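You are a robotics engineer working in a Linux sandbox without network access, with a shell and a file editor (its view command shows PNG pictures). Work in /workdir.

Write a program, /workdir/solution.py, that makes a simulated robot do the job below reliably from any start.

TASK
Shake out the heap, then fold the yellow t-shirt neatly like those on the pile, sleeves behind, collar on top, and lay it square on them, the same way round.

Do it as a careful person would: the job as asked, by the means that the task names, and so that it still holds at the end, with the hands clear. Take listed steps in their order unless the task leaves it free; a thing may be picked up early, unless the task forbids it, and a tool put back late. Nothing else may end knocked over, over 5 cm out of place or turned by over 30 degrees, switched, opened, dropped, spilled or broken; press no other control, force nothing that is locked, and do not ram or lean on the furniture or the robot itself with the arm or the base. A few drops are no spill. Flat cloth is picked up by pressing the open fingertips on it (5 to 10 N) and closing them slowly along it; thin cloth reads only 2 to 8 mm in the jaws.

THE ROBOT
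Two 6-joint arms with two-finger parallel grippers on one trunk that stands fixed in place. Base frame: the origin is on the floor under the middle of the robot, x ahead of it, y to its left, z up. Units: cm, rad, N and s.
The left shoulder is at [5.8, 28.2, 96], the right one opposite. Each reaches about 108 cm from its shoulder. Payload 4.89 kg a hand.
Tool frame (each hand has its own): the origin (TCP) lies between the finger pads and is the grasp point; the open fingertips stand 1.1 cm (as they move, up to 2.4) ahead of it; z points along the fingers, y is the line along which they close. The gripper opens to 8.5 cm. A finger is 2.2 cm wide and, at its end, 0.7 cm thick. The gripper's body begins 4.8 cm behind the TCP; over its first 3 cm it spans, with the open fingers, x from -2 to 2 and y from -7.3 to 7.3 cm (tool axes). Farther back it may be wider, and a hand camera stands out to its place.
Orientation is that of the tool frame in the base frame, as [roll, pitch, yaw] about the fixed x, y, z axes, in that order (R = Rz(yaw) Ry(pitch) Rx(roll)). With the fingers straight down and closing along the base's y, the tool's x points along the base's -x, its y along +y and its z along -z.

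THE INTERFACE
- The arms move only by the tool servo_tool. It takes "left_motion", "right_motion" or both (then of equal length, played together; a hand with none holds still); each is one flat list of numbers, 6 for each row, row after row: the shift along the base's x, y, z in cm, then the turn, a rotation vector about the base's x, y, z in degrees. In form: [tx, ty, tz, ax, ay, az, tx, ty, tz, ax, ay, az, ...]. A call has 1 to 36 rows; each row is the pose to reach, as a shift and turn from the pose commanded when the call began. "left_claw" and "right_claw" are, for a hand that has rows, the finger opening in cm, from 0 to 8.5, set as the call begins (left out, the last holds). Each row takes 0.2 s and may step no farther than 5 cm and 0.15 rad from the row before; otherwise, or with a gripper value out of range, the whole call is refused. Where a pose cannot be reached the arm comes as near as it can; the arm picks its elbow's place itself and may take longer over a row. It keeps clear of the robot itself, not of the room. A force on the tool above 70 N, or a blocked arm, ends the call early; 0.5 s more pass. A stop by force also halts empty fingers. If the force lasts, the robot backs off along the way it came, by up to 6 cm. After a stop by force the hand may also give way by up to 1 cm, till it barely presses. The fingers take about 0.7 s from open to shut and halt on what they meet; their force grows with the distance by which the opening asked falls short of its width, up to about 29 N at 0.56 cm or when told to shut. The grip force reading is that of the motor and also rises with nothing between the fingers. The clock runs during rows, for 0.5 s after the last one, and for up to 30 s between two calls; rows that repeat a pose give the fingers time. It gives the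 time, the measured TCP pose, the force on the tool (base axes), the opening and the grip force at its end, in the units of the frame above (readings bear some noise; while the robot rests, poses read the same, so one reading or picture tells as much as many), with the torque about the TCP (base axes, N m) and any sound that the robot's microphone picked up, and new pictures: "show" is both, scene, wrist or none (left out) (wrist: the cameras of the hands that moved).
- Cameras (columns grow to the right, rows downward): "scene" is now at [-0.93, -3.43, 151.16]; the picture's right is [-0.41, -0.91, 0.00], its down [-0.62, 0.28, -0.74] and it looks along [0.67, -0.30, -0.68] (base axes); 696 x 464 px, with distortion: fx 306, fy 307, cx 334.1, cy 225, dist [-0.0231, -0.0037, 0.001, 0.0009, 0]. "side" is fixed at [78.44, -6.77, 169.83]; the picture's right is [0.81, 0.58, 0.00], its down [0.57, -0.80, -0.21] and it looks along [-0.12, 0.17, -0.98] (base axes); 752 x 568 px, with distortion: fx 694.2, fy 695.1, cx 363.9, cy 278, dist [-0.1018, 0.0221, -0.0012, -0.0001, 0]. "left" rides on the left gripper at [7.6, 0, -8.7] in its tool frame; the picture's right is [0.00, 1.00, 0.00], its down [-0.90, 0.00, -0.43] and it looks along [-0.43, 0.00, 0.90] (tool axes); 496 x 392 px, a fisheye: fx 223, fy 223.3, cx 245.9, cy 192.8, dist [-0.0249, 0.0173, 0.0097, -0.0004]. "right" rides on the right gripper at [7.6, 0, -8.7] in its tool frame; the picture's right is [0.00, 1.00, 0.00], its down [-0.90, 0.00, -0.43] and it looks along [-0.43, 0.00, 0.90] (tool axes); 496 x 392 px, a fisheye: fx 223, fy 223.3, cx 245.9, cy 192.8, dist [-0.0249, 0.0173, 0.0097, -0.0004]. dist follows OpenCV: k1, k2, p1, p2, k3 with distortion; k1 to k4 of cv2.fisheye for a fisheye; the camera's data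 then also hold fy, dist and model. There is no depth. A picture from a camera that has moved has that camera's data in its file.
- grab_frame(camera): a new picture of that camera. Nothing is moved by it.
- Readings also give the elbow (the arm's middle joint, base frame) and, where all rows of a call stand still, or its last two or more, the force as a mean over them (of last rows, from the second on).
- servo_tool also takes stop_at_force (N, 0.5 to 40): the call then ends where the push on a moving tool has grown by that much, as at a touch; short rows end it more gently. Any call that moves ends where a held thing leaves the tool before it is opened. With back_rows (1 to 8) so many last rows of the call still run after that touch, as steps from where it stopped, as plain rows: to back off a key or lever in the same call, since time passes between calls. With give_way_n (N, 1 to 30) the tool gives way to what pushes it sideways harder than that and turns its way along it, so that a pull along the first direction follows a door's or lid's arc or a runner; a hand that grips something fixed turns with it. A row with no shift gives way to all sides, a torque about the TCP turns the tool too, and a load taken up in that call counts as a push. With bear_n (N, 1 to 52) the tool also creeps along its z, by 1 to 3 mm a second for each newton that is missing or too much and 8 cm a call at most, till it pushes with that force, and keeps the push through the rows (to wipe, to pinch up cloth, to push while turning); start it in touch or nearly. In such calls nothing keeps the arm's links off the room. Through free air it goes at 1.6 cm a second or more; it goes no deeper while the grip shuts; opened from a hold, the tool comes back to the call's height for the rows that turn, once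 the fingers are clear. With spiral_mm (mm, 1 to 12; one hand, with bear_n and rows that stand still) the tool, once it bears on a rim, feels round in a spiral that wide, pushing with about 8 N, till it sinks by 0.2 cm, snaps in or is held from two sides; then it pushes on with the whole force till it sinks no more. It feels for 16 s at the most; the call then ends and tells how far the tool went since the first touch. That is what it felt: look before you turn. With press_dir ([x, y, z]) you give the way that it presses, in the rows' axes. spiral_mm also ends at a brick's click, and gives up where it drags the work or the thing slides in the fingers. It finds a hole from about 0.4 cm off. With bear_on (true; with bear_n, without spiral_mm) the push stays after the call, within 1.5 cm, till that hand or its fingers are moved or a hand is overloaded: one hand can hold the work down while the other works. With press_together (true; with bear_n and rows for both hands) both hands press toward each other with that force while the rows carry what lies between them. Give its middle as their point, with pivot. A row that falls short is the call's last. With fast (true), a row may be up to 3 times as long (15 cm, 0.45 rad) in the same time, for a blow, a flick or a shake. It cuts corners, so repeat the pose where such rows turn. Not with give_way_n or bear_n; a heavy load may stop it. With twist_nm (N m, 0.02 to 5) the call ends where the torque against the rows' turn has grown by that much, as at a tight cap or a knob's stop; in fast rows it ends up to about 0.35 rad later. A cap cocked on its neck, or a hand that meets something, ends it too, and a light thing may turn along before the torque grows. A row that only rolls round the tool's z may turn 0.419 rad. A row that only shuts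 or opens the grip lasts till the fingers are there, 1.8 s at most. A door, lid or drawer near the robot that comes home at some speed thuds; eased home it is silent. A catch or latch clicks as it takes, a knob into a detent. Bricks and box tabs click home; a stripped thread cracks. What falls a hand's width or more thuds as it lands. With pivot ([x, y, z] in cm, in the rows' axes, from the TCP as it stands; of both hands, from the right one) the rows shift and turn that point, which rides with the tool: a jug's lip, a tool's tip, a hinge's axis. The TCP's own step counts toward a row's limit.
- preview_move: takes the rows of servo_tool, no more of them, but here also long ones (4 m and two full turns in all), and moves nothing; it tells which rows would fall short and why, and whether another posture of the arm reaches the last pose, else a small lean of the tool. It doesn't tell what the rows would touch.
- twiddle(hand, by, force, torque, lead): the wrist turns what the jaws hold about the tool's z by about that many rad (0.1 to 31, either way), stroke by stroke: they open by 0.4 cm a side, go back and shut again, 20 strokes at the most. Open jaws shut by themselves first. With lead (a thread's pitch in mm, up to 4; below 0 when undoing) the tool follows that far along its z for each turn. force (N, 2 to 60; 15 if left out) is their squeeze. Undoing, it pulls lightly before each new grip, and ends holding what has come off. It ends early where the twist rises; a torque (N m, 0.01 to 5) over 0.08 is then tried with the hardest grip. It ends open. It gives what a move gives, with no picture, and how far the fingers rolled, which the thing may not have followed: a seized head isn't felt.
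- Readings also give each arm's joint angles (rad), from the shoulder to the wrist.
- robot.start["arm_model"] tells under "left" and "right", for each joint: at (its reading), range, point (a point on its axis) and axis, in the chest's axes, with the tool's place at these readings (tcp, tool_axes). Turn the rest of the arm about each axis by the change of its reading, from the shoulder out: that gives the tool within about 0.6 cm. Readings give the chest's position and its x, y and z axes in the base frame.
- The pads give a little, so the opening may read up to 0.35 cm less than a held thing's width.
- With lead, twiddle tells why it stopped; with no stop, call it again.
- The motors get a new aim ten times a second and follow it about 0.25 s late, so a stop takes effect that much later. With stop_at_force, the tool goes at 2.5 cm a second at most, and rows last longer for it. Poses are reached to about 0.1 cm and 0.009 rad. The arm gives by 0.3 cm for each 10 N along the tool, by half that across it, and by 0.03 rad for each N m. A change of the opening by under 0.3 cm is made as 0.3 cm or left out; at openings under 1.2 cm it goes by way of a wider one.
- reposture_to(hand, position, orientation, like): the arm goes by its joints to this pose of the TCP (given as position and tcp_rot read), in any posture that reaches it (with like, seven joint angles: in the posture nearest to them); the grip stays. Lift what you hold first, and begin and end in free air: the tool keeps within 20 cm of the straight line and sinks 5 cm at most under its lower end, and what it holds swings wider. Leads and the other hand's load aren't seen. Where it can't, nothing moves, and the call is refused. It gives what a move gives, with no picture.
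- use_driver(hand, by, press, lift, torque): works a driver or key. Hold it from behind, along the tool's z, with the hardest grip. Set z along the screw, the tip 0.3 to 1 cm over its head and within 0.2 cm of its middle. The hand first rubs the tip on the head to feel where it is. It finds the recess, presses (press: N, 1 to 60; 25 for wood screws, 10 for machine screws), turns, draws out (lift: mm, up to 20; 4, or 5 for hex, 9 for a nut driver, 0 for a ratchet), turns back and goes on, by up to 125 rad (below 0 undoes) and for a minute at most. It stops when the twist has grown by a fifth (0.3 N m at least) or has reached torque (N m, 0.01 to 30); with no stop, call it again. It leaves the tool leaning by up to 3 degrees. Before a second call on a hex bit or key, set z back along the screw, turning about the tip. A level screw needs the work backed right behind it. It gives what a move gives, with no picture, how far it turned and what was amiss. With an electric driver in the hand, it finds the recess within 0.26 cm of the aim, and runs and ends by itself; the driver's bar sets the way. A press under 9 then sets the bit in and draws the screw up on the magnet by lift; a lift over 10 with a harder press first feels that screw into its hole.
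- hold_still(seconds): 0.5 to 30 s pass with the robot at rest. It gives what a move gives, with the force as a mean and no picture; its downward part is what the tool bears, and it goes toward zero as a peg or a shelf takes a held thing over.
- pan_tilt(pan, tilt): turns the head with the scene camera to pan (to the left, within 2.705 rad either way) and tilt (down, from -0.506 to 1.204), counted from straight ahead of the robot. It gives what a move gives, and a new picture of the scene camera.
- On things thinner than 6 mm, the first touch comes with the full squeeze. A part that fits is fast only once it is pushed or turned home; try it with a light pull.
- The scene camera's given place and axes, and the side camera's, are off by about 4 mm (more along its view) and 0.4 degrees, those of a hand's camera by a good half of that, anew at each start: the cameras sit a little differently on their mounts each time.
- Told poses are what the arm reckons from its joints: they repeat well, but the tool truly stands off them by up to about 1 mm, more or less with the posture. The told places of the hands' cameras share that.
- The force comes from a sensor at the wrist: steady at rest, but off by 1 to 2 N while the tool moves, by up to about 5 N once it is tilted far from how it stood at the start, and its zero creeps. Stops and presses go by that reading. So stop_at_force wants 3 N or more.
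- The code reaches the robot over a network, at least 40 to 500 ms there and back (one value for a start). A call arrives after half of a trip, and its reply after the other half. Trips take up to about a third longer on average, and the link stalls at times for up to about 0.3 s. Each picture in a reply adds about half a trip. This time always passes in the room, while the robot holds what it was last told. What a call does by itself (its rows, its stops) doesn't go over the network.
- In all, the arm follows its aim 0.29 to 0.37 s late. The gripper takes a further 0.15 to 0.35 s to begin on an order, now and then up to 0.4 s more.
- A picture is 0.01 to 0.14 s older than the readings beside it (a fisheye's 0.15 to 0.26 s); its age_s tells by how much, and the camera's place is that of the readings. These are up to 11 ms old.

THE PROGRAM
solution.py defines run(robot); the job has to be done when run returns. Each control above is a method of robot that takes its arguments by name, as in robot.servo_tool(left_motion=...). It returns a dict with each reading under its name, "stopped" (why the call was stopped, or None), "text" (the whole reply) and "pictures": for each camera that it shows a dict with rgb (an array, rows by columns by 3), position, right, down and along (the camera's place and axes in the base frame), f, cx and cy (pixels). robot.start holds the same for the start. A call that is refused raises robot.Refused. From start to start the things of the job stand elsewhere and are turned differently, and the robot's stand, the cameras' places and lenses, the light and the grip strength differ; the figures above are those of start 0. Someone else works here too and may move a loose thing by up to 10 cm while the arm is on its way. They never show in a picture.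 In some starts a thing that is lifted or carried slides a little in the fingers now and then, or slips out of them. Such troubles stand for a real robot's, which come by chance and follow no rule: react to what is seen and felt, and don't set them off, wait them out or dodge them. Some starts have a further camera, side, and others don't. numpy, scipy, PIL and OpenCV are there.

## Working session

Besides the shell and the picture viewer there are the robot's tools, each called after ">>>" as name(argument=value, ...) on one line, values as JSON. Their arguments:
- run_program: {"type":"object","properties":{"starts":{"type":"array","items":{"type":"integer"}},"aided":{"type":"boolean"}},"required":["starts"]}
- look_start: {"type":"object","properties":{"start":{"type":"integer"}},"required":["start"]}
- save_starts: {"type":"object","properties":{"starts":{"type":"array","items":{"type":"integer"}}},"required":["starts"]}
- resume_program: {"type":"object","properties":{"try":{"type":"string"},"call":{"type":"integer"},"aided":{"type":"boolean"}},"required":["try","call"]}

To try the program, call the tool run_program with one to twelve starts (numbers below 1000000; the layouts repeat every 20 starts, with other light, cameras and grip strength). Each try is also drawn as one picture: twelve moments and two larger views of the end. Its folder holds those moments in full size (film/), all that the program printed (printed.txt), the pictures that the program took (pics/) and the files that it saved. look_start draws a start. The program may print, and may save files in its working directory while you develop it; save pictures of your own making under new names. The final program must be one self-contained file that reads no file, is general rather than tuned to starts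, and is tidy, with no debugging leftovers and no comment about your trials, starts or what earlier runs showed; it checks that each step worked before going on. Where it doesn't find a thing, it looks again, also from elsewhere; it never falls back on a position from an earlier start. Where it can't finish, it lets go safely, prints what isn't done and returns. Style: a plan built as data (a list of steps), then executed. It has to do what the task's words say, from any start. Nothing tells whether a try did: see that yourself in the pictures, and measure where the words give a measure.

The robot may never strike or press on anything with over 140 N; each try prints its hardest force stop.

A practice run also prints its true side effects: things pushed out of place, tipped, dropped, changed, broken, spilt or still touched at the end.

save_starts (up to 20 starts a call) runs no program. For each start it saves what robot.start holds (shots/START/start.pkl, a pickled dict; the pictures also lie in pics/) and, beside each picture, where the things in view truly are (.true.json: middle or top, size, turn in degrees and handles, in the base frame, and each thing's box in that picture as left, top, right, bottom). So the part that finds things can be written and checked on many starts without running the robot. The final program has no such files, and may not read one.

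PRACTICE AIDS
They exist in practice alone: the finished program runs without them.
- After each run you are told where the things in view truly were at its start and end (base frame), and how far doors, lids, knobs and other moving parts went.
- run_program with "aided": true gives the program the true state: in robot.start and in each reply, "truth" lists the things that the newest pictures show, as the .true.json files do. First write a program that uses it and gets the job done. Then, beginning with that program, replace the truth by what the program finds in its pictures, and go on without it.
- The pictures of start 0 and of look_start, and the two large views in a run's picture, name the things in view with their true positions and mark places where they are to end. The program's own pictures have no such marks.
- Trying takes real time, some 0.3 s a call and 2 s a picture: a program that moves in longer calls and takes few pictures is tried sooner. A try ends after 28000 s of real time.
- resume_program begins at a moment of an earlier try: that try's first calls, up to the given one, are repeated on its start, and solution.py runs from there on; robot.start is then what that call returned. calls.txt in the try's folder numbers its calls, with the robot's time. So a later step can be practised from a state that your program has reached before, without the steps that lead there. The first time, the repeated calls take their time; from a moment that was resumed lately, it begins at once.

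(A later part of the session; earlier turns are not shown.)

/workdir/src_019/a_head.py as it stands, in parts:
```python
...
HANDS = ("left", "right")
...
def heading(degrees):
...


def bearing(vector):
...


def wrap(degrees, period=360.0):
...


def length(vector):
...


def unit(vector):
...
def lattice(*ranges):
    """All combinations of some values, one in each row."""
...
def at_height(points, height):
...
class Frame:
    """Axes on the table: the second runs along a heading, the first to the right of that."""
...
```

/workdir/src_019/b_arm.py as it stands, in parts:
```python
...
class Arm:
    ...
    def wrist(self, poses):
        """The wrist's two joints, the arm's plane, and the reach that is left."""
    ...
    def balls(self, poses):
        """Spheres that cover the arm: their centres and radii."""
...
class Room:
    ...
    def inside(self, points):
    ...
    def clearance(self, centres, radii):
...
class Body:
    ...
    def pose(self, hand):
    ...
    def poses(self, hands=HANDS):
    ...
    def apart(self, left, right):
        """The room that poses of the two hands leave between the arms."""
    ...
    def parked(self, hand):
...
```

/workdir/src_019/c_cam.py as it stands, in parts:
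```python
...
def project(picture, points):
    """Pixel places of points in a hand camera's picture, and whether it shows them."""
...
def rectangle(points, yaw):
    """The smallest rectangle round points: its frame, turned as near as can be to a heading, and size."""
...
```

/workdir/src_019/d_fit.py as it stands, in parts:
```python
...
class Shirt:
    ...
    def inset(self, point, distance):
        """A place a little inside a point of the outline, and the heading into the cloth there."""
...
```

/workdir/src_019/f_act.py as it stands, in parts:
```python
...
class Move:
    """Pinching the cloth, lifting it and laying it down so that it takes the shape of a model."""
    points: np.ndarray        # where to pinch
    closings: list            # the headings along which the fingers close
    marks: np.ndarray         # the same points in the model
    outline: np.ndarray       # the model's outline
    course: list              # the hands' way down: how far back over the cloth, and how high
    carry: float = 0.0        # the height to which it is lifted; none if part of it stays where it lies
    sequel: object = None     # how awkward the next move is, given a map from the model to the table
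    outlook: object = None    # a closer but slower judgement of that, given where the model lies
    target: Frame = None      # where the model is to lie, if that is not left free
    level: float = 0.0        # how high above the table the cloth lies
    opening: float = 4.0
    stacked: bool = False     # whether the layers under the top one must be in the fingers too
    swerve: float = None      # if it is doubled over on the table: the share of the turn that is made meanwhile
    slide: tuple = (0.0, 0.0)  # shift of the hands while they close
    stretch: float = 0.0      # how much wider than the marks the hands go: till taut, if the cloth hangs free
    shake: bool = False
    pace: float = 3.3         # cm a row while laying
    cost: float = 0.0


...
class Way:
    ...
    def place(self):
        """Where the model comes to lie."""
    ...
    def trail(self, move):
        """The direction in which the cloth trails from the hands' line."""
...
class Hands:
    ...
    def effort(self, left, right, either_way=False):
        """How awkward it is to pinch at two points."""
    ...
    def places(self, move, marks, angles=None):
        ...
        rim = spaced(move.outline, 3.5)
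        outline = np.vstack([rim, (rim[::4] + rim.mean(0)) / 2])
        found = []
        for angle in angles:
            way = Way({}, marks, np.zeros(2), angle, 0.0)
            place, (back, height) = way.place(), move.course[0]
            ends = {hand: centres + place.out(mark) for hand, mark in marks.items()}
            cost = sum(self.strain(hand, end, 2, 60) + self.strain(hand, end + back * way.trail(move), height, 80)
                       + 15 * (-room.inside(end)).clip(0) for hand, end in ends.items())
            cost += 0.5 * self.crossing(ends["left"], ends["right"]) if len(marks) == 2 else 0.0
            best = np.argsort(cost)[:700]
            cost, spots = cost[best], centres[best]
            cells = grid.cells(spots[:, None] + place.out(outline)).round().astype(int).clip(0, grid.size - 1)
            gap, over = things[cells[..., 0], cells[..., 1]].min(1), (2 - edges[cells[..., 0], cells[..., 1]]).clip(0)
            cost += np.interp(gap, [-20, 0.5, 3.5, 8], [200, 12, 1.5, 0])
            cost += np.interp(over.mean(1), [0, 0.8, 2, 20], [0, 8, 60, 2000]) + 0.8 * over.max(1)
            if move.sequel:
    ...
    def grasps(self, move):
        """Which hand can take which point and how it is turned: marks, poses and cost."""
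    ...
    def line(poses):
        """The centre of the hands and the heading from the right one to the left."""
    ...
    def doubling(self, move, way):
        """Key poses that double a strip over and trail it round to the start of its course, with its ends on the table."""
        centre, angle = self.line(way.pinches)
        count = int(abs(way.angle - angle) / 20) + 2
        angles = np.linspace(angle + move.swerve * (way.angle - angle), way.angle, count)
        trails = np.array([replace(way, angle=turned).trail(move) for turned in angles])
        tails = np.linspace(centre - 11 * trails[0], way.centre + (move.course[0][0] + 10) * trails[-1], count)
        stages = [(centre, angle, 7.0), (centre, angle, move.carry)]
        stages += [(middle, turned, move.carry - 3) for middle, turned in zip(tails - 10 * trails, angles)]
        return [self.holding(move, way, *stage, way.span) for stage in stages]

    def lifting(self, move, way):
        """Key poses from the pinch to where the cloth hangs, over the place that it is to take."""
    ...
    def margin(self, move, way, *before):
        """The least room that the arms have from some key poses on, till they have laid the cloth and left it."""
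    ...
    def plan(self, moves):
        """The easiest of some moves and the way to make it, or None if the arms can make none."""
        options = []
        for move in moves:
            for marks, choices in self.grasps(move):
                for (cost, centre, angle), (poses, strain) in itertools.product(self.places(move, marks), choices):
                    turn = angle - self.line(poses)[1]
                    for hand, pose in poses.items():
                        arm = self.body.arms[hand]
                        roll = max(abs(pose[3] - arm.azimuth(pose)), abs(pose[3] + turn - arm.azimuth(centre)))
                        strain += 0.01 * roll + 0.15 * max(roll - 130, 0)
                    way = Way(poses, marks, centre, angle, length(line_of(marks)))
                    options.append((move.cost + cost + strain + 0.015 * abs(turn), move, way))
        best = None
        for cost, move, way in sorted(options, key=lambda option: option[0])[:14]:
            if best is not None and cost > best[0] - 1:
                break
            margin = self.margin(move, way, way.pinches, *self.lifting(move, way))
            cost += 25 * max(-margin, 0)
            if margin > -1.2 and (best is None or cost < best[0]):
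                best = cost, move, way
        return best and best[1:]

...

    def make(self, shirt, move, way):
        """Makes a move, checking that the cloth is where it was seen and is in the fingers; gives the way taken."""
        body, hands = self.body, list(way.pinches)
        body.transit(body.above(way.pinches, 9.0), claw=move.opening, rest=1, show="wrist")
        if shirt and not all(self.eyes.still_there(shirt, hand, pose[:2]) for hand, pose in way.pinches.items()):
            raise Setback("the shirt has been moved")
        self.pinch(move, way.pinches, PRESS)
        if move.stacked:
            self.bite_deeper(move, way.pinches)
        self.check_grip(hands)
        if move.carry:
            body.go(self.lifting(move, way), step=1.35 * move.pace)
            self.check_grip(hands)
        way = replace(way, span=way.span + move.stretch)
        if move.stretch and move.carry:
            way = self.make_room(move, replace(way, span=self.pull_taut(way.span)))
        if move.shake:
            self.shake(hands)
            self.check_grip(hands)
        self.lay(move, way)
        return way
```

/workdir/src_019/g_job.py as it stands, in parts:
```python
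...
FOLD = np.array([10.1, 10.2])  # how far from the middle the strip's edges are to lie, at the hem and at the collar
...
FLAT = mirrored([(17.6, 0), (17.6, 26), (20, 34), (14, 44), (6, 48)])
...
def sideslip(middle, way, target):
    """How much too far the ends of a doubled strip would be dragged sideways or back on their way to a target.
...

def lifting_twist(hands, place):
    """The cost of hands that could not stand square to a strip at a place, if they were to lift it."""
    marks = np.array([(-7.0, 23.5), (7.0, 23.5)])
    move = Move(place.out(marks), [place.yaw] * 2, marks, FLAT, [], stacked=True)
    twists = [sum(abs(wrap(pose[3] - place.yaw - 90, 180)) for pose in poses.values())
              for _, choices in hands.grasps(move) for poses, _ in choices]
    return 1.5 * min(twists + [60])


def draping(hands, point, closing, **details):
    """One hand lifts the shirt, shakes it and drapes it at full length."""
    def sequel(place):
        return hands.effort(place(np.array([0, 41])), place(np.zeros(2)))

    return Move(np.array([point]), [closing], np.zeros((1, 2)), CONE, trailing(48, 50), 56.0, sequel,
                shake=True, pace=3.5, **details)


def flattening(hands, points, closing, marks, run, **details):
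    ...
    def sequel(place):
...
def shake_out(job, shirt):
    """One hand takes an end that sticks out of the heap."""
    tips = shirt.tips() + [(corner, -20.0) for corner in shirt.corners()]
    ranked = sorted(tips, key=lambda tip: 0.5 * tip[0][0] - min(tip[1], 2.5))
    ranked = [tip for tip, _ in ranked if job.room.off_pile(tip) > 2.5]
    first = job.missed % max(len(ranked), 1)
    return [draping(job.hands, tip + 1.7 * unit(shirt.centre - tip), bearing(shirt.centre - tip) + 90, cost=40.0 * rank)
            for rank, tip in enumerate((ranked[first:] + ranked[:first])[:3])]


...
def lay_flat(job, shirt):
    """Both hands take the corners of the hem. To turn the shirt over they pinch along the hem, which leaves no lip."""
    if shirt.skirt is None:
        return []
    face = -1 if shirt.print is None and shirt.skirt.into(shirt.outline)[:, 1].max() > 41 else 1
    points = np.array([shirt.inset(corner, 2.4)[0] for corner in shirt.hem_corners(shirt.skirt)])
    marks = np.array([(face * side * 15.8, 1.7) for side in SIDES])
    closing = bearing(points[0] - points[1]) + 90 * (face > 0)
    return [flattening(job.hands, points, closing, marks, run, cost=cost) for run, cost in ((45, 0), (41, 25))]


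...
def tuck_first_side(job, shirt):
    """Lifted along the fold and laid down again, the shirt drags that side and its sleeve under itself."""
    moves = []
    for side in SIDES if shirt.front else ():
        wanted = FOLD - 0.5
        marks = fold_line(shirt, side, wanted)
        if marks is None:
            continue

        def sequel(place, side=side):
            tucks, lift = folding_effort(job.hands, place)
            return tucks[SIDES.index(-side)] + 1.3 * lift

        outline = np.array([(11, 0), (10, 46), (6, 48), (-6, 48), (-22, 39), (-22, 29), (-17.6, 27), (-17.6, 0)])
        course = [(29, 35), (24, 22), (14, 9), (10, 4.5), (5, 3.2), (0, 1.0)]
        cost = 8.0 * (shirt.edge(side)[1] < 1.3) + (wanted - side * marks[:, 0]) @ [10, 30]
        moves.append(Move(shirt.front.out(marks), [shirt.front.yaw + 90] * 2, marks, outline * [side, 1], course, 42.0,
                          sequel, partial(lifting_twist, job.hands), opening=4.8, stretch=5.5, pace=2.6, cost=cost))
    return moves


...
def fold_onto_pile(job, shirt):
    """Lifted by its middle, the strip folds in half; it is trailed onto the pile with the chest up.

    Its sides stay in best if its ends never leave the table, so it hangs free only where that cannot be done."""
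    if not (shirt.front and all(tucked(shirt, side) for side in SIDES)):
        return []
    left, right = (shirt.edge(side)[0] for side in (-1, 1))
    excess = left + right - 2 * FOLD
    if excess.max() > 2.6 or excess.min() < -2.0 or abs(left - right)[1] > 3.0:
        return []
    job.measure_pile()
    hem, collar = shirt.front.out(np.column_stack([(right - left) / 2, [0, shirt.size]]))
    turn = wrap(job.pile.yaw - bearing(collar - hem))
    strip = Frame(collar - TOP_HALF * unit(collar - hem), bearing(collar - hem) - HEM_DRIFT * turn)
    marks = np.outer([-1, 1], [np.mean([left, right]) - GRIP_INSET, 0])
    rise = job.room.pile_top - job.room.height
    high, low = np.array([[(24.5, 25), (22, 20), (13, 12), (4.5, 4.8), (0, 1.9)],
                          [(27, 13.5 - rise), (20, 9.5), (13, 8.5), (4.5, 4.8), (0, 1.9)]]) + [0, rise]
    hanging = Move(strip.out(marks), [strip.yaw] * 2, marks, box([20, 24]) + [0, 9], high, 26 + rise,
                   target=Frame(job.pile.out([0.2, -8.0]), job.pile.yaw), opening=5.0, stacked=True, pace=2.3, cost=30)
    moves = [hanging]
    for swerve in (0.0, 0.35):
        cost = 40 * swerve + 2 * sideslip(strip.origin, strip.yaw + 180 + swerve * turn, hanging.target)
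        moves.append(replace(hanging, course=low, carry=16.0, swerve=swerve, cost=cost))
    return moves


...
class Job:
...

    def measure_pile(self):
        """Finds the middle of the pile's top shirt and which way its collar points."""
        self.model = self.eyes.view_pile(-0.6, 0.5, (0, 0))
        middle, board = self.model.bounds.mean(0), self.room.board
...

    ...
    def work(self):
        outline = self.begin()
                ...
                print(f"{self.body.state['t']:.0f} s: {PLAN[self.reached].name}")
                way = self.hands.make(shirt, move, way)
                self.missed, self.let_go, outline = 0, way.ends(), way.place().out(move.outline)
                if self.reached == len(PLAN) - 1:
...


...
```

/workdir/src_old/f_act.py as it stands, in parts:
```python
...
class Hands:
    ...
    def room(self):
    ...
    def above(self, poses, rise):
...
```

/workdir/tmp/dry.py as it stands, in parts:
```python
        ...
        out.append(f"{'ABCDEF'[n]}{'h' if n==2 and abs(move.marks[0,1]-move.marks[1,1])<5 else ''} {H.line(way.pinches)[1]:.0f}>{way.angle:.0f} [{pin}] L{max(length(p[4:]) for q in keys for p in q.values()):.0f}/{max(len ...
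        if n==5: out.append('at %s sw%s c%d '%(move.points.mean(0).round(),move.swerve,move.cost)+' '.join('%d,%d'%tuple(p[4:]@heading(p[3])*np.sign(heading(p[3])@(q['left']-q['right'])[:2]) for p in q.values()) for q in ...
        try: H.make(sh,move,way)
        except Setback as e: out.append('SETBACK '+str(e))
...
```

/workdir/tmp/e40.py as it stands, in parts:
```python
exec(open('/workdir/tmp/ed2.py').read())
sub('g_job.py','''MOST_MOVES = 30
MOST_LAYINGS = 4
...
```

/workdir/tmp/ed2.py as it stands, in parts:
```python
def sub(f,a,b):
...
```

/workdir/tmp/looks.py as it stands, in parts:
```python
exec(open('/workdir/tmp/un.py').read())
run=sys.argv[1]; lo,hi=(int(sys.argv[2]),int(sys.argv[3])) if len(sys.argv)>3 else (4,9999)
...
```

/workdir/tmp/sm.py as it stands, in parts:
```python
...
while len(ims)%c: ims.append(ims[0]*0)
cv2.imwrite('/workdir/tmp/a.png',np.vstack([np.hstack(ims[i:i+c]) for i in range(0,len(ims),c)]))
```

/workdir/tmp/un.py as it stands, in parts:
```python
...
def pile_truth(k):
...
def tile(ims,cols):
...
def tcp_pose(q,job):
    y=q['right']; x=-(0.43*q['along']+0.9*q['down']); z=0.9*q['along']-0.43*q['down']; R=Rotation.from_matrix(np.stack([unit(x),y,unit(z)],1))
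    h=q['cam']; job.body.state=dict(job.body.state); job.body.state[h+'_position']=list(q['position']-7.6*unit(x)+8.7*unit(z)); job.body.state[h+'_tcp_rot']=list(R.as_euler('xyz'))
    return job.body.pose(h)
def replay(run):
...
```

```bash
cd /workdir; cat > tmp/f13.py <<'EOF'
exec(open('/workdir/tmp/un.py').read())
job,P,get,shirt=replay('019_start1033'); b=job.body; H=job.hands; room=job.room
job.measure_pile=lambda:None; job.pile=Frame([42.5,60.5],-14)
class S:
    size=47.5
    def __init__(s,f): s.front=f
    def edge(s,side): return FOLD,0.2
def sh(x,y,yaw): return S(Frame(Frame([x,y],yaw).out([0,-23.5]),yaw))
EOF
python3 - <<'EOF'
exec(open('/workdir/tmp/f13.py').read())
for yaw in (-82,-90,-98,-105,-112):
  print('yaw',yaw)
  for x in (79,76,73,70,67):
    out=[]
    for y in (50,47,44,41):
        m=fold_onto_pile(job,sh(x,y,yaw))[0]; r=[(c,ps) for marks,ch in H.grasps(m) for ps,c in ch]
        if not r: out.append('        x          '); continue
        c,ps=min(r,key=lambda t:t[0])
        out.append(' '.join('%s%4d/%3d'%(h[0],wrap(p[3]-yaw-90,180),length(p[4:])) for h,p in ps.items()))
    print(x,' | '.join(out))
EOF
```

```text
yaw -82
79         x           |         x           |         x           | l  -1/  0 r  20/ 45
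76         x           |         x           | l  -1/  0 r  20/ 45 | l  -1/  0 r  20/ 45
73         x           |         x           | l  -1/  0 r  28/ 45 | l  -1/  0 r  13/ 45
70         x           | l  -1/  0 r  50/ 45 | l  -1/  0 r  20/ 45 | l  -1/  0 r   5/ 40
67         x           | l  -1/  5 r  73/ 45 | l  -1/  0 r  43/ 35 | l  20/  5 r  13/ 24
yaw -90
79         x           |         x           |         x           | l  -2/  0 r  27/ 45
76         x           |         x           |         x           | l  -2/  0 r  35/ 45
73         x           |         x           | l  -2/  0 r  50/ 45 | l  -2/  0 r  27/ 45
70         x           | l  -2/ 15 r  87/ 45 | l  -2/  0 r  35/ 40 | l  -2/  0 r  20/ 40
67         x           | l  -2/ 15 r  87/ 45 | l  -2/ 10 r  65/ 35 | l  -2/ 24 r  27/ 24
yaw -98
79         x           |         x           |         x           |         x          
76         x           |         x           |         x           | l  -2/  0 r  57/ 45
73         x           |         x           | l  -2/ 15 r  87/ 45 | l  -2/  0 r  35/ 45
70         x           | l  -2/ 14 r  87/ 45 | l  -2/  0 r  57/ 45 | l  -2/  0 r  27/ 45
67         x           | l  -2/ 20 r -77/ 45 | l  -2/ 20 r -77/ 45 | l  -2/ 10 r  42/ 25
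yaw -105
79         x           |         x           |         x           |         x          
76         x           |         x           |         x           | l  -2/  0 r  42/ 45
73         x           |         x           |         x           | l  -2/  0 r  50/ 45
70         x           |         x           | l  -2/  0 r  87/ 45 | l  -2/ 20 r -77/ 45
67         x           |         x           | l  -2/  0 r -77/ 45 | l  -2/ 10 r  65/ 35
yaw -112
79         x           |         x           |         x           |         x          
76         x           |         x           |         x           |         x          
73         x           |         x           |         x           | l  -2/  0 r  72/ 44
70         x           |         x           | l  -2/ 20 r -77/ 45 | l  -2/ 25 r  64/ 45
67         x           |         x           | l  -2/  5 r -77/ 45 | l  -2/  5 r -62/ 45
```

```bash
cd /workdir; python3 - <<'EOF'
exec(open('/workdir/tmp/f13.py').read())
arm=b.arms['right']; print(arm.base)
for pt in ((66.25,44),(64,44),(66,41)):
  for yaw in (0,10,20,30):
    print(pt,yaw,[ (th,round(float(arm.wrist(np.array([*pt,76.5,yaw,*(th*heading(yaw))]))[3]),1),round(float(room.clearance(*arm.balls(np.array([*pt,76.5,yaw,*(th*heading(yaw))])))),1), round(float(b.apart(np.array([pt[0]+13.5,pt[1],76.5,0,0,0]),np.array([*pt,76.5,yaw,*(th*heading(yaw))]))),1)) for th in (0,10,20,30,40,45)])
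EOF
```

```text
[  5.99 -41.99  95.98]
(66.25, 44) 0 [(0, -13.4, 2.6, -8.2), (10, -11.0, 2.1, -4.8), (20, -9.0, 0.1, -1.2), (30, -7.3, -1.8, 0.9), (40, -6.3, -2.2, 2.4), (45, -6.0, -2.1, 3.2)]
(66.25, 44) 10 [(0, -13.4, 2.6, -8.2), (10, -10.4, 2.6, -5.1), (20, -7.9, 1.2, -1.5), (30, -5.8, 0.1, 0.8), (40, -4.5, 0.0, 2.4), (45, -4.1, 0.0, 3.1)]
(66.25, 44) 20 [(0, -13.4, 2.6, -8.2), (10, -10.0, 2.6, -5.5), (20, -7.0, 2.5, -1.9), (30, -4.6, 2.1, 0.7), (40, -2.9, 2.0, 2.2), (45, -2.4, 0.9, 3.0)]
(66.25, 44) 30 [(0, -13.4, 2.6, -8.2), (10, -9.6, 2.6, -5.9), (20, -6.3, 2.5, -2.3), (30, -3.6, 2.5, 0.5), (40, -1.7, 2.0, 2.0), (45, -1.1, 0.9, 2.6)]
(64, 44) 0 [(0, -12.1, 2.6, -8.1), (10, -9.8, 1.7, -4.8), (20, -7.8, -0.0, -1.2), (30, -6.2, -1.5, 0.9), (40, -5.2, -1.6, 2.4), (45, -4.9, -1.6, 3.2)]
(64, 44) 10 [(0, -12.1, 2.6, -8.1), (10, -9.2, 2.3, -5.1), (20, -6.7, 1.0, -1.5), (30, -4.7, 0.3, 0.8), (40, -3.4, 0.4, 2.4), (45, -3.0, 0.5, 3.1)]
(64, 44) 20 [(0, -12.1, 2.6, -8.1), (10, -8.7, 2.6, -5.4), (20, -5.8, 2.4, -1.9), (30, -3.4, 2.1, 0.7), (40, -1.8, 1.2, 2.2), (45, -1.3, 0.7, 3.0)]
(64, 44) 30 [(0, -12.1, 2.6, -8.1), (10, -8.4, 2.6, -5.8), (20, -5.1, 2.5, -2.3), (30, -2.4, 1.9, 0.5), (40, -0.5, 1.0, 2.0), (45, 0.1, 0.6, 2.6)]
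(66, 41) 0 [(0, -10.8, 2.6, -8.5), (10, -8.3, 2.6, -5.0), (20, -6.3, 1.9, -1.4), (30, -4.6, 0.9, 0.9), (40, -3.5, 0.8, 2.4), (45, -3.2, 0.9, 3.2)]
(66, 41) 10 [(0, -10.8, 2.6, -8.5), (10, -7.8, 2.6, -5.3), (20, -5.2, 2.5, -1.7), (30, -3.1, 2.5, 0.8), (40, -1.7, 2.0, 2.4), (45, -1.4, 0.9, 3.1)]
(66, 41) 20 [(0, -10.8, 2.6, -8.5), (10, -7.3, 2.6, -5.6), (20, -4.3, 2.5, -2.0), (30, -1.9, 2.5, 0.7), (40, -0.2, 2.0, 2.2), (45, 0.3, 0.9, 3.0)]
(66, 41) 30 [(0, -10.8, 2.6, -8.5), (10, -7.0, 2.6, -5.9), (20, -3.6, 2.5, -2.3), (30, -0.9, 2.5, 0.5), (40, 1.0, 2.0, 2.0), (45, 1.6, 0.9, 2.6)]
```

```bash
cd /workdir; cat > tmp/chain.py <<'EOF'
# the looks before E and F and the pile after F, for unaided runs
exec(open('/workdir/tmp/un.py').read())
rows=[]
for run in sys.argv[1:]:
    job,P,get,shirt=replay(run); k=int(run.split('start')[1]); F=pile_truth(k); ims=[]
    for n in sorted({p['n'] for p in P if p['n']>30}):
        for cam in HANDS:
            p=get(n,cam); t=tcp_pose(p,job)
            if p['position'][2]<103 or length(t[:2]-job.body.parked(cam)[:2])<1.5: continue
            try: s=shirt(n,cam)
            except Exception: s=None
            if s is not None and s.front:
                e=[[np.round(x,1).tolist() for x in s.edge(q)] for q in (-1,1)]
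                print(k,n,cam,'at',s.front.out([0,23.5]).round(1),'yaw %.0f size %.1f'%(s.front.yaw,s.size),e)
                S=6; u,v=np.meshgrid(np.arange(-28,28,1/S),np.arange(52,-4,-1/S)); pix,_=project(p,at_height(s.front.out(np.dstack([u,v])),74.5)); pix=pix.astype(np.float32)
                im=cv2.remap(p['rgb'],pix[...,0],pix[...,1],cv2.INTER_CUBIC)[...,::-1].copy(); cv2.line(im,(168,0),(168,335),(0,150,0),1); cv2.putText(im,f'{k} {n}',(3,14),0,.5,(255,255,255),1); ims.append(im)
            elif length(p['position'][:2]-F.origin)<22:
                S=9; u,v=np.meshgrid((np.arange(336)-168)/S,(168-np.arange(336))/S); pix,_=project(p,at_height(F.out(np.dstack([u,v])),80.3)); pix=pix.astype(np.float32)
                im=cv2.remap(p['rgb'],pix[...,0],pix[...,1],cv2.INTER_CUBIC)[...,::-1].copy(); cv2.rectangle(im,(168-97,168-110),(168+97,168+110),(0,150,0),1); cv2.putText(im,f'{k} {n}',(3,14),0,.5,(255,255,255),1); ims.append(im)
    rows+=ims
cv2.imwrite('/workdir/tmp/a.png',tile(rows,5))
EOF
python3 tmp/chain.py 019_start1015 019_start1010
```

```text
1015 54 left at [78.9 14.5] yaw 97 size 45.2 [[[17.3, 17.4], 4.2], [[12.1, 23.4], 4.5]]
1015 56 left at [78.7 14.5] yaw 97 size 45.0 [[[17.4, 17.2], 4.4], [[13.6, 23.3], 3.5]]
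1015 70 left at [67.3 12.2] yaw 79 size 49.3 [[[7.6, 11.7], 0.4], [[15.2, 24.0], 4.6]]
1015 72 left at [67.2 12.2] yaw 79 size 49.2 [[[7.4, 11.5], 0.4], [[15.4, 23.9], 4.5]]
1015 81 left at [68.4 12.1] yaw 82 size 49.6 [[[9.4, 11.6], 0.3], [[10.7, 9.4], 0.2]]
1015 83 left at [68.5 12.1] yaw 82 size 49.4 [[[9.7, 11.4], 0.4], [[10.3, 9.4], 0.3]]
1010 58 left at [81.6 31.1] yaw -75 size 47.2 [[[16.1, 21.6], 3.9], [[16.8, 19.2], 3.9]]
1010 73 left at [77.5 17.8] yaw -88 size 48.9 [[[15.6, 23.6], 7.7], [[8.8, 10.1], 0.3]]
1010 75 left at [77.5 17.6] yaw -88 size 48.8 [[[15.5, 23.9], 6.0], [[8.8, 9.9], 0.6]]
1010 85 left at [77.8 18. ] yaw -87 size 49.1 [[[10.9, 10.3], 0.3], [[8.8, 10.4], 0.4]]
1010 155 left at [79.6 17.4] yaw -80 size 47.1 [[[15.9, 15.9], 1.7], [[5.4, 19.5], 6.1]]
1010 167 left at [85.9 19. ] yaw -89 size 47.6 [[[6.4, 14.0], 2.2], [[11.8, 19.1], 6.1]]
1010 168 left at [85.8 19. ] yaw -89 size 47.7 [[[6.8, 13.9], 0.4], [[11.6, 19.1], 6.0]]
1010 181 left at [78.3 16.4] yaw -90 size 48.7 [[[16.1, 22.2], 7.2], [[12.0, 9.8], 0.2]]
1010 182 left at [78.2 16.5] yaw -90 size 48.8 [[[15.7, 23.0], 5.1], [[12.1, 9.6], 0.3]]
1010 191 left at [77.9 16.4] yaw -90 size 48.9 [[[9.0, 10.5], 0.3], [[11.4, 9.6], 0.3]]
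```

View /workdir/tmp/a.png

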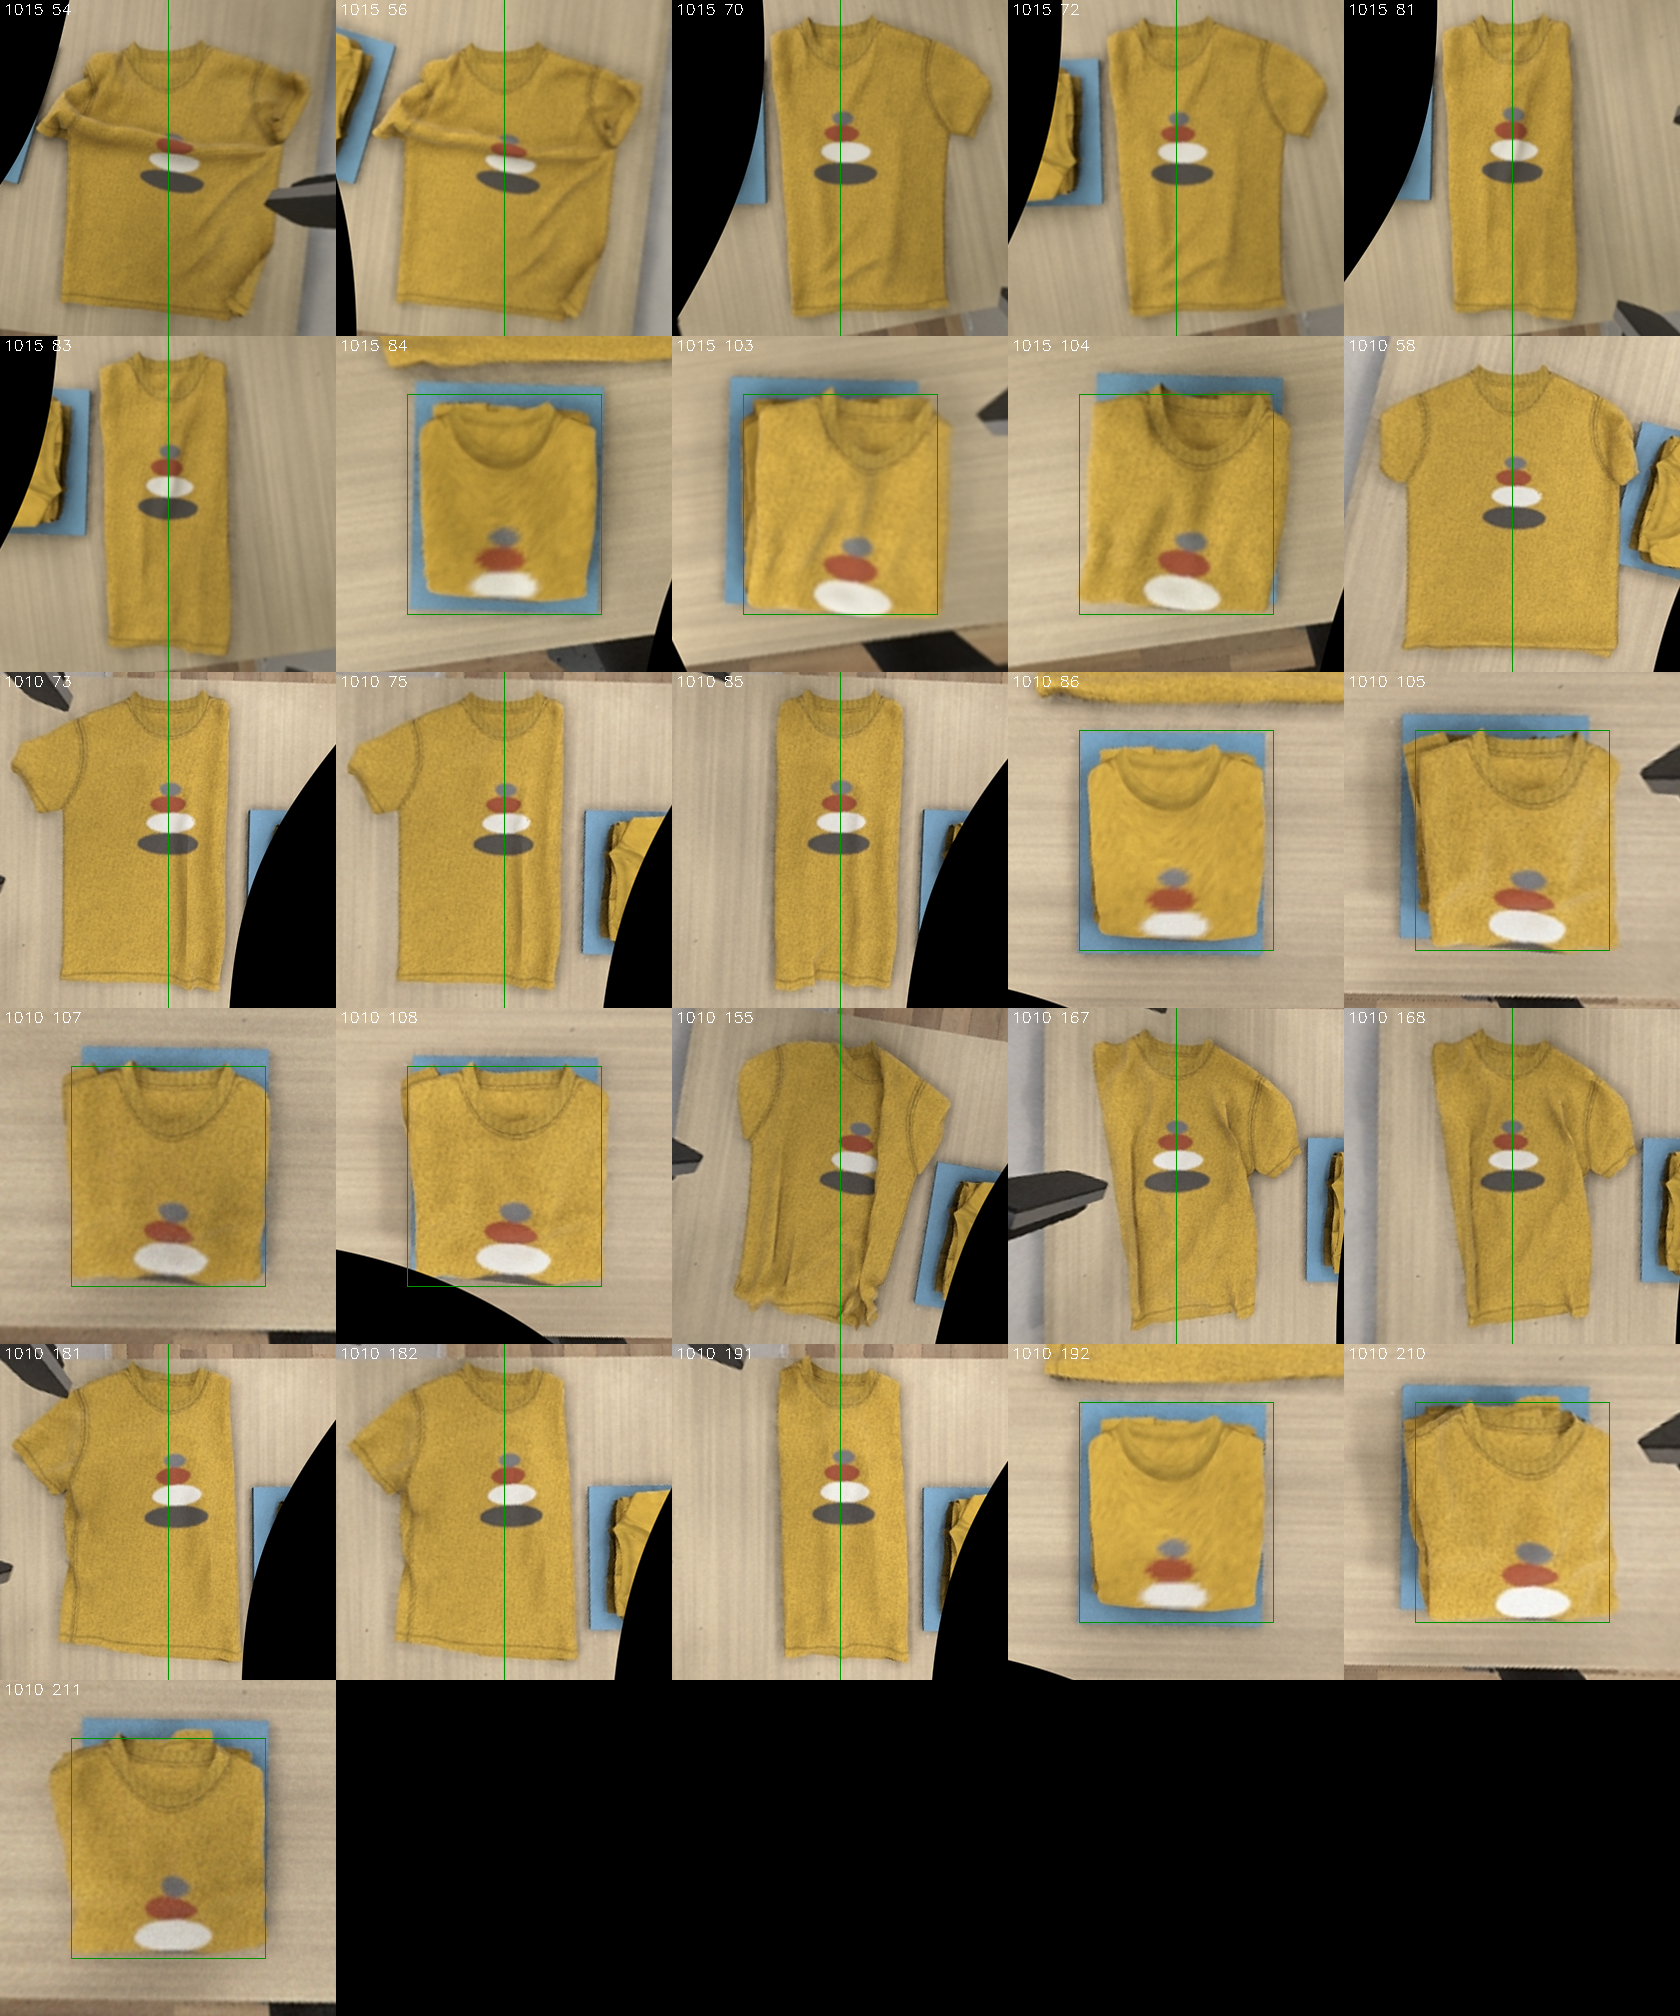

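```bash
cd /workdir; cat > tmp/e41.py <<'EOF'
exec(open('/workdir/tmp/ed2.py').read())
sub('f_act.py','''    slide: tuple = (0.0, 0.0)  # shift''','''    retreat: float = 0.0      # and how far it is first drawn toward its collar
    slide: tuple = (0.0, 0.0)  # shift''')
sub('f_act.py','''        tails = np.linspace(centre - 11 * trails[0], way.centre + (move.course[0][0] + 10) * trails[-1], count)
        stages = [(centre, angle, 7.0), (centre, angle, move.carry)]
''','''        drawn = move.retreat * replace(way, angle=angle).trail(move)
        tails = np.linspace(centre + drawn - 11 * trails[0], way.centre + (move.course[0][0] + 10) * trails[-1], count)
        stages = [(centre + 0.3 * drawn, angle, 7.0), (centre + drawn, angle, move.carry)]
''')
sub('f_act.py','''            margin = self.margin(move, way, way.pinches, *self.lifting(move, way))
''','''            margin = self.margin(move, way, self.body.above(way.pinches, 9.0), way.pinches, *self.lifting(move, way))
''')
sub('g_job.py','''    for swerve in (0.0, 0.35):
        cost = 40 * swerve + 2 * sideslip(strip.origin, strip.yaw + 180 + swerve * turn, hanging.target)
        moves.append(replace(hanging, course=low, carry=16.0, swerve=swerve, cost=cost))
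''','''    for swerve, retreat in lattice([0.0, 0.35], [0.0, 12.0]):
        slip = sideslip(strip.out([0, retreat]), strip.yaw + 180 + swerve * turn, hanging.target)
        moves.append(replace(hanging, course=low, carry=16.0, swerve=swerve, retreat=retreat,
                             cost=40 * swerve + retreat + 2 * slip))
''')
sub('g_job.py','''def lifting_twist(hands, place):
    """The cost of hands that could not stand square to a strip at a place, if they were to lift it."""
    marks = np.array([(-7.0, 23.5), (7.0, 23.5)])
    move = Move(place.out(marks), [place.yaw] * 2, marks, FLAT, [], stacked=True)
    twists = [sum(abs(wrap(pose[3] - place.yaw - 90, 180)) for pose in poses.values())
              for _, choices in hands.grasps(move) for poses, _ in choices]
    return 1.5 * min(twists + [60])
''','''def folding_twist(hands, side, place):
    """The cost of hands that could not stand square to a shirt at a place, to tuck a side and then to lift it."""
    cost = 0.0
    for marks, closing, stacked in (([(10 * side, 2), (10 * side, 43)], place.yaw + 90, False),
                                    ([(-7, 23.5), (7, 23.5)], place.yaw, True)):
        move = Move(place.out(marks), [closing] * 2, marks, FLAT, [], stacked=stacked)
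        cost += min((strain + (0.6 + stacked) * sum(abs(wrap(pose[3] - closing - 90, 180)) for pose in poses.values())
                     for _, choices in hands.grasps(move) for poses, strain in choices), default=120)
    return cost
''')
sub('g_job.py','''sequel, partial(lifting_twist, job.hands), opening=4.8, stretch=5.5, pace=2.6, cost=cost))''','''sequel, partial(folding_twist, job.hands, -side), opening=4.8, stretch=5.5, pace=2.6, cost=cost))''')
sub('g_job.py','''    def sequel(place):
        return 0.7 * job.hands.effort(place(np.array([-16, 1])), place(np.array([16, 1])))

    def holding(ends, half, outline, run, drop, cost):
        points, inwards = zip(*(shirt.inset(end, 1.8) for end in ends))
''','''    def sequel(place):
        hem, ends = (job.hands.effort(place(spot * [-1, 1]), place(spot)) for spot in np.array([(16, 1), (25, 35)]))
        return 0.7 * hem + 0.6 * ends

    def holding(ends, half, outline, run, drop, cost):
        points, inwards = zip(*(shirt.inset(end, 1.8 + job.deeper()) for end in ends))
''')
sub('g_job.py','''    return [draping(job.hands, tip + 1.7 * unit(shirt.centre - tip), bearing(shirt.centre - tip) + 90, cost=40.0 * rank)
''','''    inset = 1.7 + job.deeper()
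    return [draping(job.hands, tip + inset * unit(shirt.centre - tip), bearing(shirt.centre - tip) + 90, cost=40.0 * rank)
''')
sub('g_job.py','''shirt.inset(corner, 2.4)[0]''','''shirt.inset(corner, 2.4 + job.deeper() / 2)[0]''')
sub('g_job.py','''    def measure_pile(self):''','''    def deeper(self):
        """How much farther inside an edge to pinch after misses: an end that stands up looks longer than it is."""
        return 1.6 * min(self.missed, 3)

    def measure_pile(self):''')
sub('g_job.py','''                way = self.hands.make(shirt, move, way)
''','''                way = self.hands.make(move, way, None if self.missed else shirt)
''')
sub('f_act.py','''    def make(self, shirt, move, way):
        """Makes a move, checking that the cloth is where it was seen and is in the fingers; gives the way taken."""
''','''    def make(self, move, way, shirt):
        """Makes a move and gives the way taken.

        It checks that the shirt, if one is given, is still where it was seen, and that the cloth is in the fingers."""
''')
EOF
python3 tmp/e41.py; sed -i 's/H.make(sh,move,way)/H.make(move,way,sh)/; s/sw%s c%d /sw%s r%s c%d /; s/move.swerve,move.cost)/move.swerve,move.retreat,move.cost)/' tmp/dry.py; time python3 tmp/dry.py '[13,18,10,12,0]'
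```

```text
13 186 A -7>-10 [0/0] L18/0 m1.0 0.5s | B 69>75 [0/0 0/0] L30/24 m0.5 0.4s | Ch 75>52 [0/5 7/0] L42/12 m0.0 0.5s | D 145>90 [7/5 22/35] L66/0 m0.1 25.2s | E 90>90 [0/0 0/40] L40/18 m1.1 0.1s | F -1>76 [0/0 15/45] L45/45 m0.4 1.1s | at [72. 39.] sw0.0 r12.0 c12 0,45 0,45 0,45 0,45 0,45 0,45 0,45 0,44 0,45 0,45 0,45 10,45 0,45 tw [0, 22]
18 182 A -0>10 [0/0] L24/0 m1.3 0.5s | B 90>82 [0/0 0/0] L24/18 m0.4 0.4s | Ch 82>0 [0/0 0/0] L72/54 m-0.2 0.6s | D 90>90 [0/0 0/0] L42/0 m0.8 7.8s | E 90>90 [0/0 0/5] L5/0 m0.9 0.1s | F -2>87 [0/5 0/25] L45/25 m0.2 1.0s | at [77. 19.] sw0.0 r0.0 c0 -5,25 -5,25 -5,25 -5,45 -4,45 -5,25 -5,25 -5,25 -5,25 -5,25 -5,25 -5,25 -5,25 -5,25 tw [0, 0]
10 186 A 3>0 [0/0] L24/0 m1.1 0.5s | B 79>90 [0/0 0/0] L30/24 m0.4 0.4s | Ch 90>45 [0/0 0/0] L60/36 m0.9 1.4s | D 133>90 [0/0 67/45] L60/0 m0.9 4.4s | E 90>90 [0/0 0/10] L10/6 m1.7 0.1s | F -2>90 [0/10 0/20] L45/20 m0.1 1.0s | at [78. 18.] sw0.0 r0.0 c0 -10,19 -10,19 -10,19 -10,45 -10,35 -10,20 -10,20 -10,20 -10,20 -10,20 -10,20 -10,20 -10,20 -10,20 tw [0, 0]
12 187 A 0>0 [0/0] L36/0 m0.9 0.5s | B 79>75 [0/0 0/0] L18/0 m1.7 0.4s | Ch 75>45 [0/0 0/0] L30/6 m0.8 0.4s | D 135>98 [0/0 0/0] L48/0 m1.1 13.5s | E 98>98 [0/0 0/20] L20/6 m1.2 0.1s | F 5>92 [0/10 0/20] L45/20 m0.1 1.0s | at [80.  8.] sw0.0 r12.0 c12 -10,20 0,30 15,45 -10,20 -10,20 -10,20 -10,20 -10,20 -10,20 -10,20 -10,20 -10,20 -10,20 -10,20 tw [0, 0]
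0 188 A 15>10 [0/0] L30/0 m2.6 0.5s | B 90>68 [0/0 0/0] L24/0 m1.2 0.4s | Ch 67>60 [0/0 0/0] L48/30 m0.8 0.5s | D 149>90 [0/0 37/40] L42/0 m0.8 20.6s | E 90>90 [0/0 0/0] L0/0 m2.6 0.2s | F -2>91 [0/10 0/20] L25/20 m0.1 1.2s | at [78.  6.] sw0.0 r0.0 c0 -10,20 -10,20 -5,25 -10,25 -10,19 -10,20 -10,20 -10,19 -10,20 -10,20 -10,20 -10,20 -10,20 -10,20 tw [0, 0]
real	1m31.028s
user	1m24.688s
sys	0m6.216s
```

```bash
cd /workdir; ls -t tmp/dry*.png | head -2; python3 -c "
import cv2,glob,os
f=max(glob.glob('tmp/dry*.png'),key=os.path.getmtime); im=cv2.imread(f); cv2.imwrite('tmp/a.png',im)"
```

```text
tmp/dry1.png
tmp/dry.png
```

View /workdir/tmp/a.png

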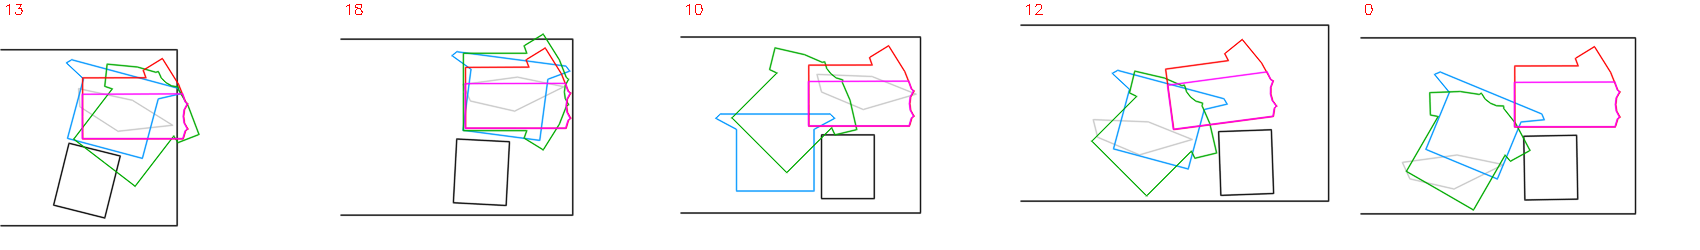

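```bash
cd /workdir; cat > tmp/e42.py <<'EOF'
exec(open('/workdir/tmp/ed2.py').read())
sub('g_job.py','''        cost += min((strain + (0.6 + stacked) * sum(abs(wrap(pose[3] - closing - 90, 180)) for pose in poses.values())
                     for _, choices in hands.grasps(move) for poses, strain in choices), default=120)
''','''        choices = [(sum(abs(wrap(pose[3] - closing - 90, 180)) for pose in poses.values()), strain)
                   for _, grasps in hands.grasps(move) for poses, strain in grasps]
        cost += min(((0.6 + stacked) * twist + max(strain - 6, 0) for twist, strain in choices), default=120)
''')
sub('g_job.py','cost=40 * swerve + retreat + 2 * slip','cost=40 * swerve + 2 * (retreat + slip)')
sub('f_act.py','+ 15 * (-room.inside(end)).clip(0) for','+ 20 * (1.5 - room.inside(end)).clip(0) for')
EOF
python3 tmp/e42.py; cat >> tmp/dry.py <<'EOF'
if len(sys.argv)>2:
    for K in keys: print({h:p.round().tolist() for h,p in K.items()},'apart %.1f'%b.apart(K['left'],K['right']),'spare %.1f'%b.arms['right'].wrist(K['right'])[3])
EOF
time python3 tmp/dry.py '[12,18,13]' v
```

```text
12 187 A 0>0 [0/0] L36/0 m0.9 0.6s | B 79>75 [0/0 0/0] L18/0 m1.7 0.4s | Ch 75>45 [0/0 0/0] L30/6 m0.8 0.5s | D 135>98 [0/0 0/0] L48/0 m1.1 7.5s | E 98>98 [0/0 0/20] L20/6 m1.2 0.1s | F 5>92 [0/10 0/20] L30/20 m0.1 1.2s | at [80.  8.] sw0.0 r0.0 c22 -10,20 -5,25 0,30 -10,25 -10,20 -10,20 -10,20 -10,20 -10,20 -10,20 -10,20 -10,20 -10,20 -10,20 tw [0, 0]
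18 182 A -0>10 [0/0] L24/0 m1.3 0.5s | B 90>82 [0/0 0/0] L24/18 m0.4 0.4s | Ch 82>0 [0/0 0/0] L72/54 m-0.2 0.7s | D 90>90 [0/0 0/0] L42/0 m0.8 6.0s | E 90>90 [0/0 0/5] L5/0 m0.9 0.1s | F -2>87 [0/5 0/25] L45/25 m0.2 1.1s | at [77. 19.] sw0.0 r0.0 c0 -5,25 -5,25 -5,25 -5,45 -4,45 -5,25 -5,25 -5,25 -5,25 -5,25 -5,25 -5,25 -5,25 -5,25 tw [0, 0]
13 188 A -7>-10 [0/0] L18/0 m1.0 0.5s | B 69>75 [0/0 0/0] L36/30 m0.3 0.4s | Ch 75>52 [0/10 0/0] L42/18 m0.0 0.5s | D 145>82 [7/5 30/25] L48/0 m0.1 25.0s | E 82>83 [0/0 0/20] L20/12 m2.3 0.1s | F -8>76 [0/0 22/45] L45/45 m0.2 1.3s | at [70. 40.] sw0.0 r12.0 c24 0,44 0,44 0,44 0,44 0,45 0,44 0,45 0,45 0,44 0,44 0,44 0,45 0,45 0,45 tw [0, 15]
{'left': [77.0, 38.0, 76.0, -10.0, 0.0, -0.0], 'right': [62.0, 41.0, 76.0, 13.0, 44.0, 10.0]} apart 4.0 spare 1.2
{'left': [76.0, 35.0, 83.0, -10.0, 0.0, -0.0], 'right': [61.0, 37.0, 83.0, 13.0, 44.0, 10.0]} apart 4.2 spare 5.6
{'left': [75.0, 27.0, 92.0, -10.0, 0.0, -0.0], 'right': [60.0, 28.0, 92.0, 13.0, 44.0, 10.0]} apart 4.2 spare 13.1
{'left': [78.0, 47.0, 89.0, -10.0, 0.0, -0.0], 'right': [63.0, 49.0, 89.0, 43.0, 33.0, 30.0]} apart 2.5 spare -1.9
{'left': [75.0, 52.0, 89.0, 7.0, 0.0, 0.0], 'right': [61.0, 50.0, 89.0, 44.0, 32.0, 31.0]} apart 3.5 spare -1.3
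{'left': [72.0, 56.0, 89.0, 24.0, 0.0, 0.0], 'right': [59.0, 50.0, 89.0, 46.0, 31.0, 33.0]} apart 4.2 spare -0.4
{'left': [68.0, 59.0, 89.0, 41.0, 0.0, 0.0], 'right': [58.0, 49.0, 89.0, 63.0, 20.0, 40.0]} apart 4.2 spare 1.1
{'left': [65.0, 61.0, 89.0, 57.0, 0.0, 0.0], 'right': [58.0, 49.0, 89.0, 72.0, 14.0, 43.0]} apart 4.3 spare 1.3
{'left': [63.0, 62.0, 89.0, 74.0, 0.0, 0.0], 'right': [59.0, 48.0, 89.0, 74.0, 12.0, 43.0]} apart 4.3 spare 1.2
{'left': [63.0, 62.0, 90.0, 74.0, 0.0, 0.0], 'right': [59.0, 48.0, 90.0, 74.0, 12.0, 43.0]} apart 4.3 spare 1.1
{'left': [56.0, 64.0, 91.0, 74.0, 0.0, 0.0], 'right': [52.0, 50.0, 91.0, 89.0, 1.0, 45.0]} apart 4.3 spare 1.8
{'left': [49.0, 66.0, 90.0, 74.0, 0.0, 0.0], 'right': [46.0, 51.0, 90.0, 97.0, -5.0, 45.0]} apart 4.2 spare 2.7
{'left': [41.0, 68.0, 86.0, 74.0, 0.0, 0.0], 'right': [38.0, 54.0, 86.0, 97.0, -5.0, 45.0]} apart 2.3 spare 4.4
{'left': [36.0, 69.0, 83.0, 74.0, 0.0, 0.0], 'right': [34.0, 55.0, 83.0, 112.0, -17.0, 42.0]} apart 1.5 spare 2.9
real	0m50.689s
user	0m47.591s
sys	0m3.098s
```

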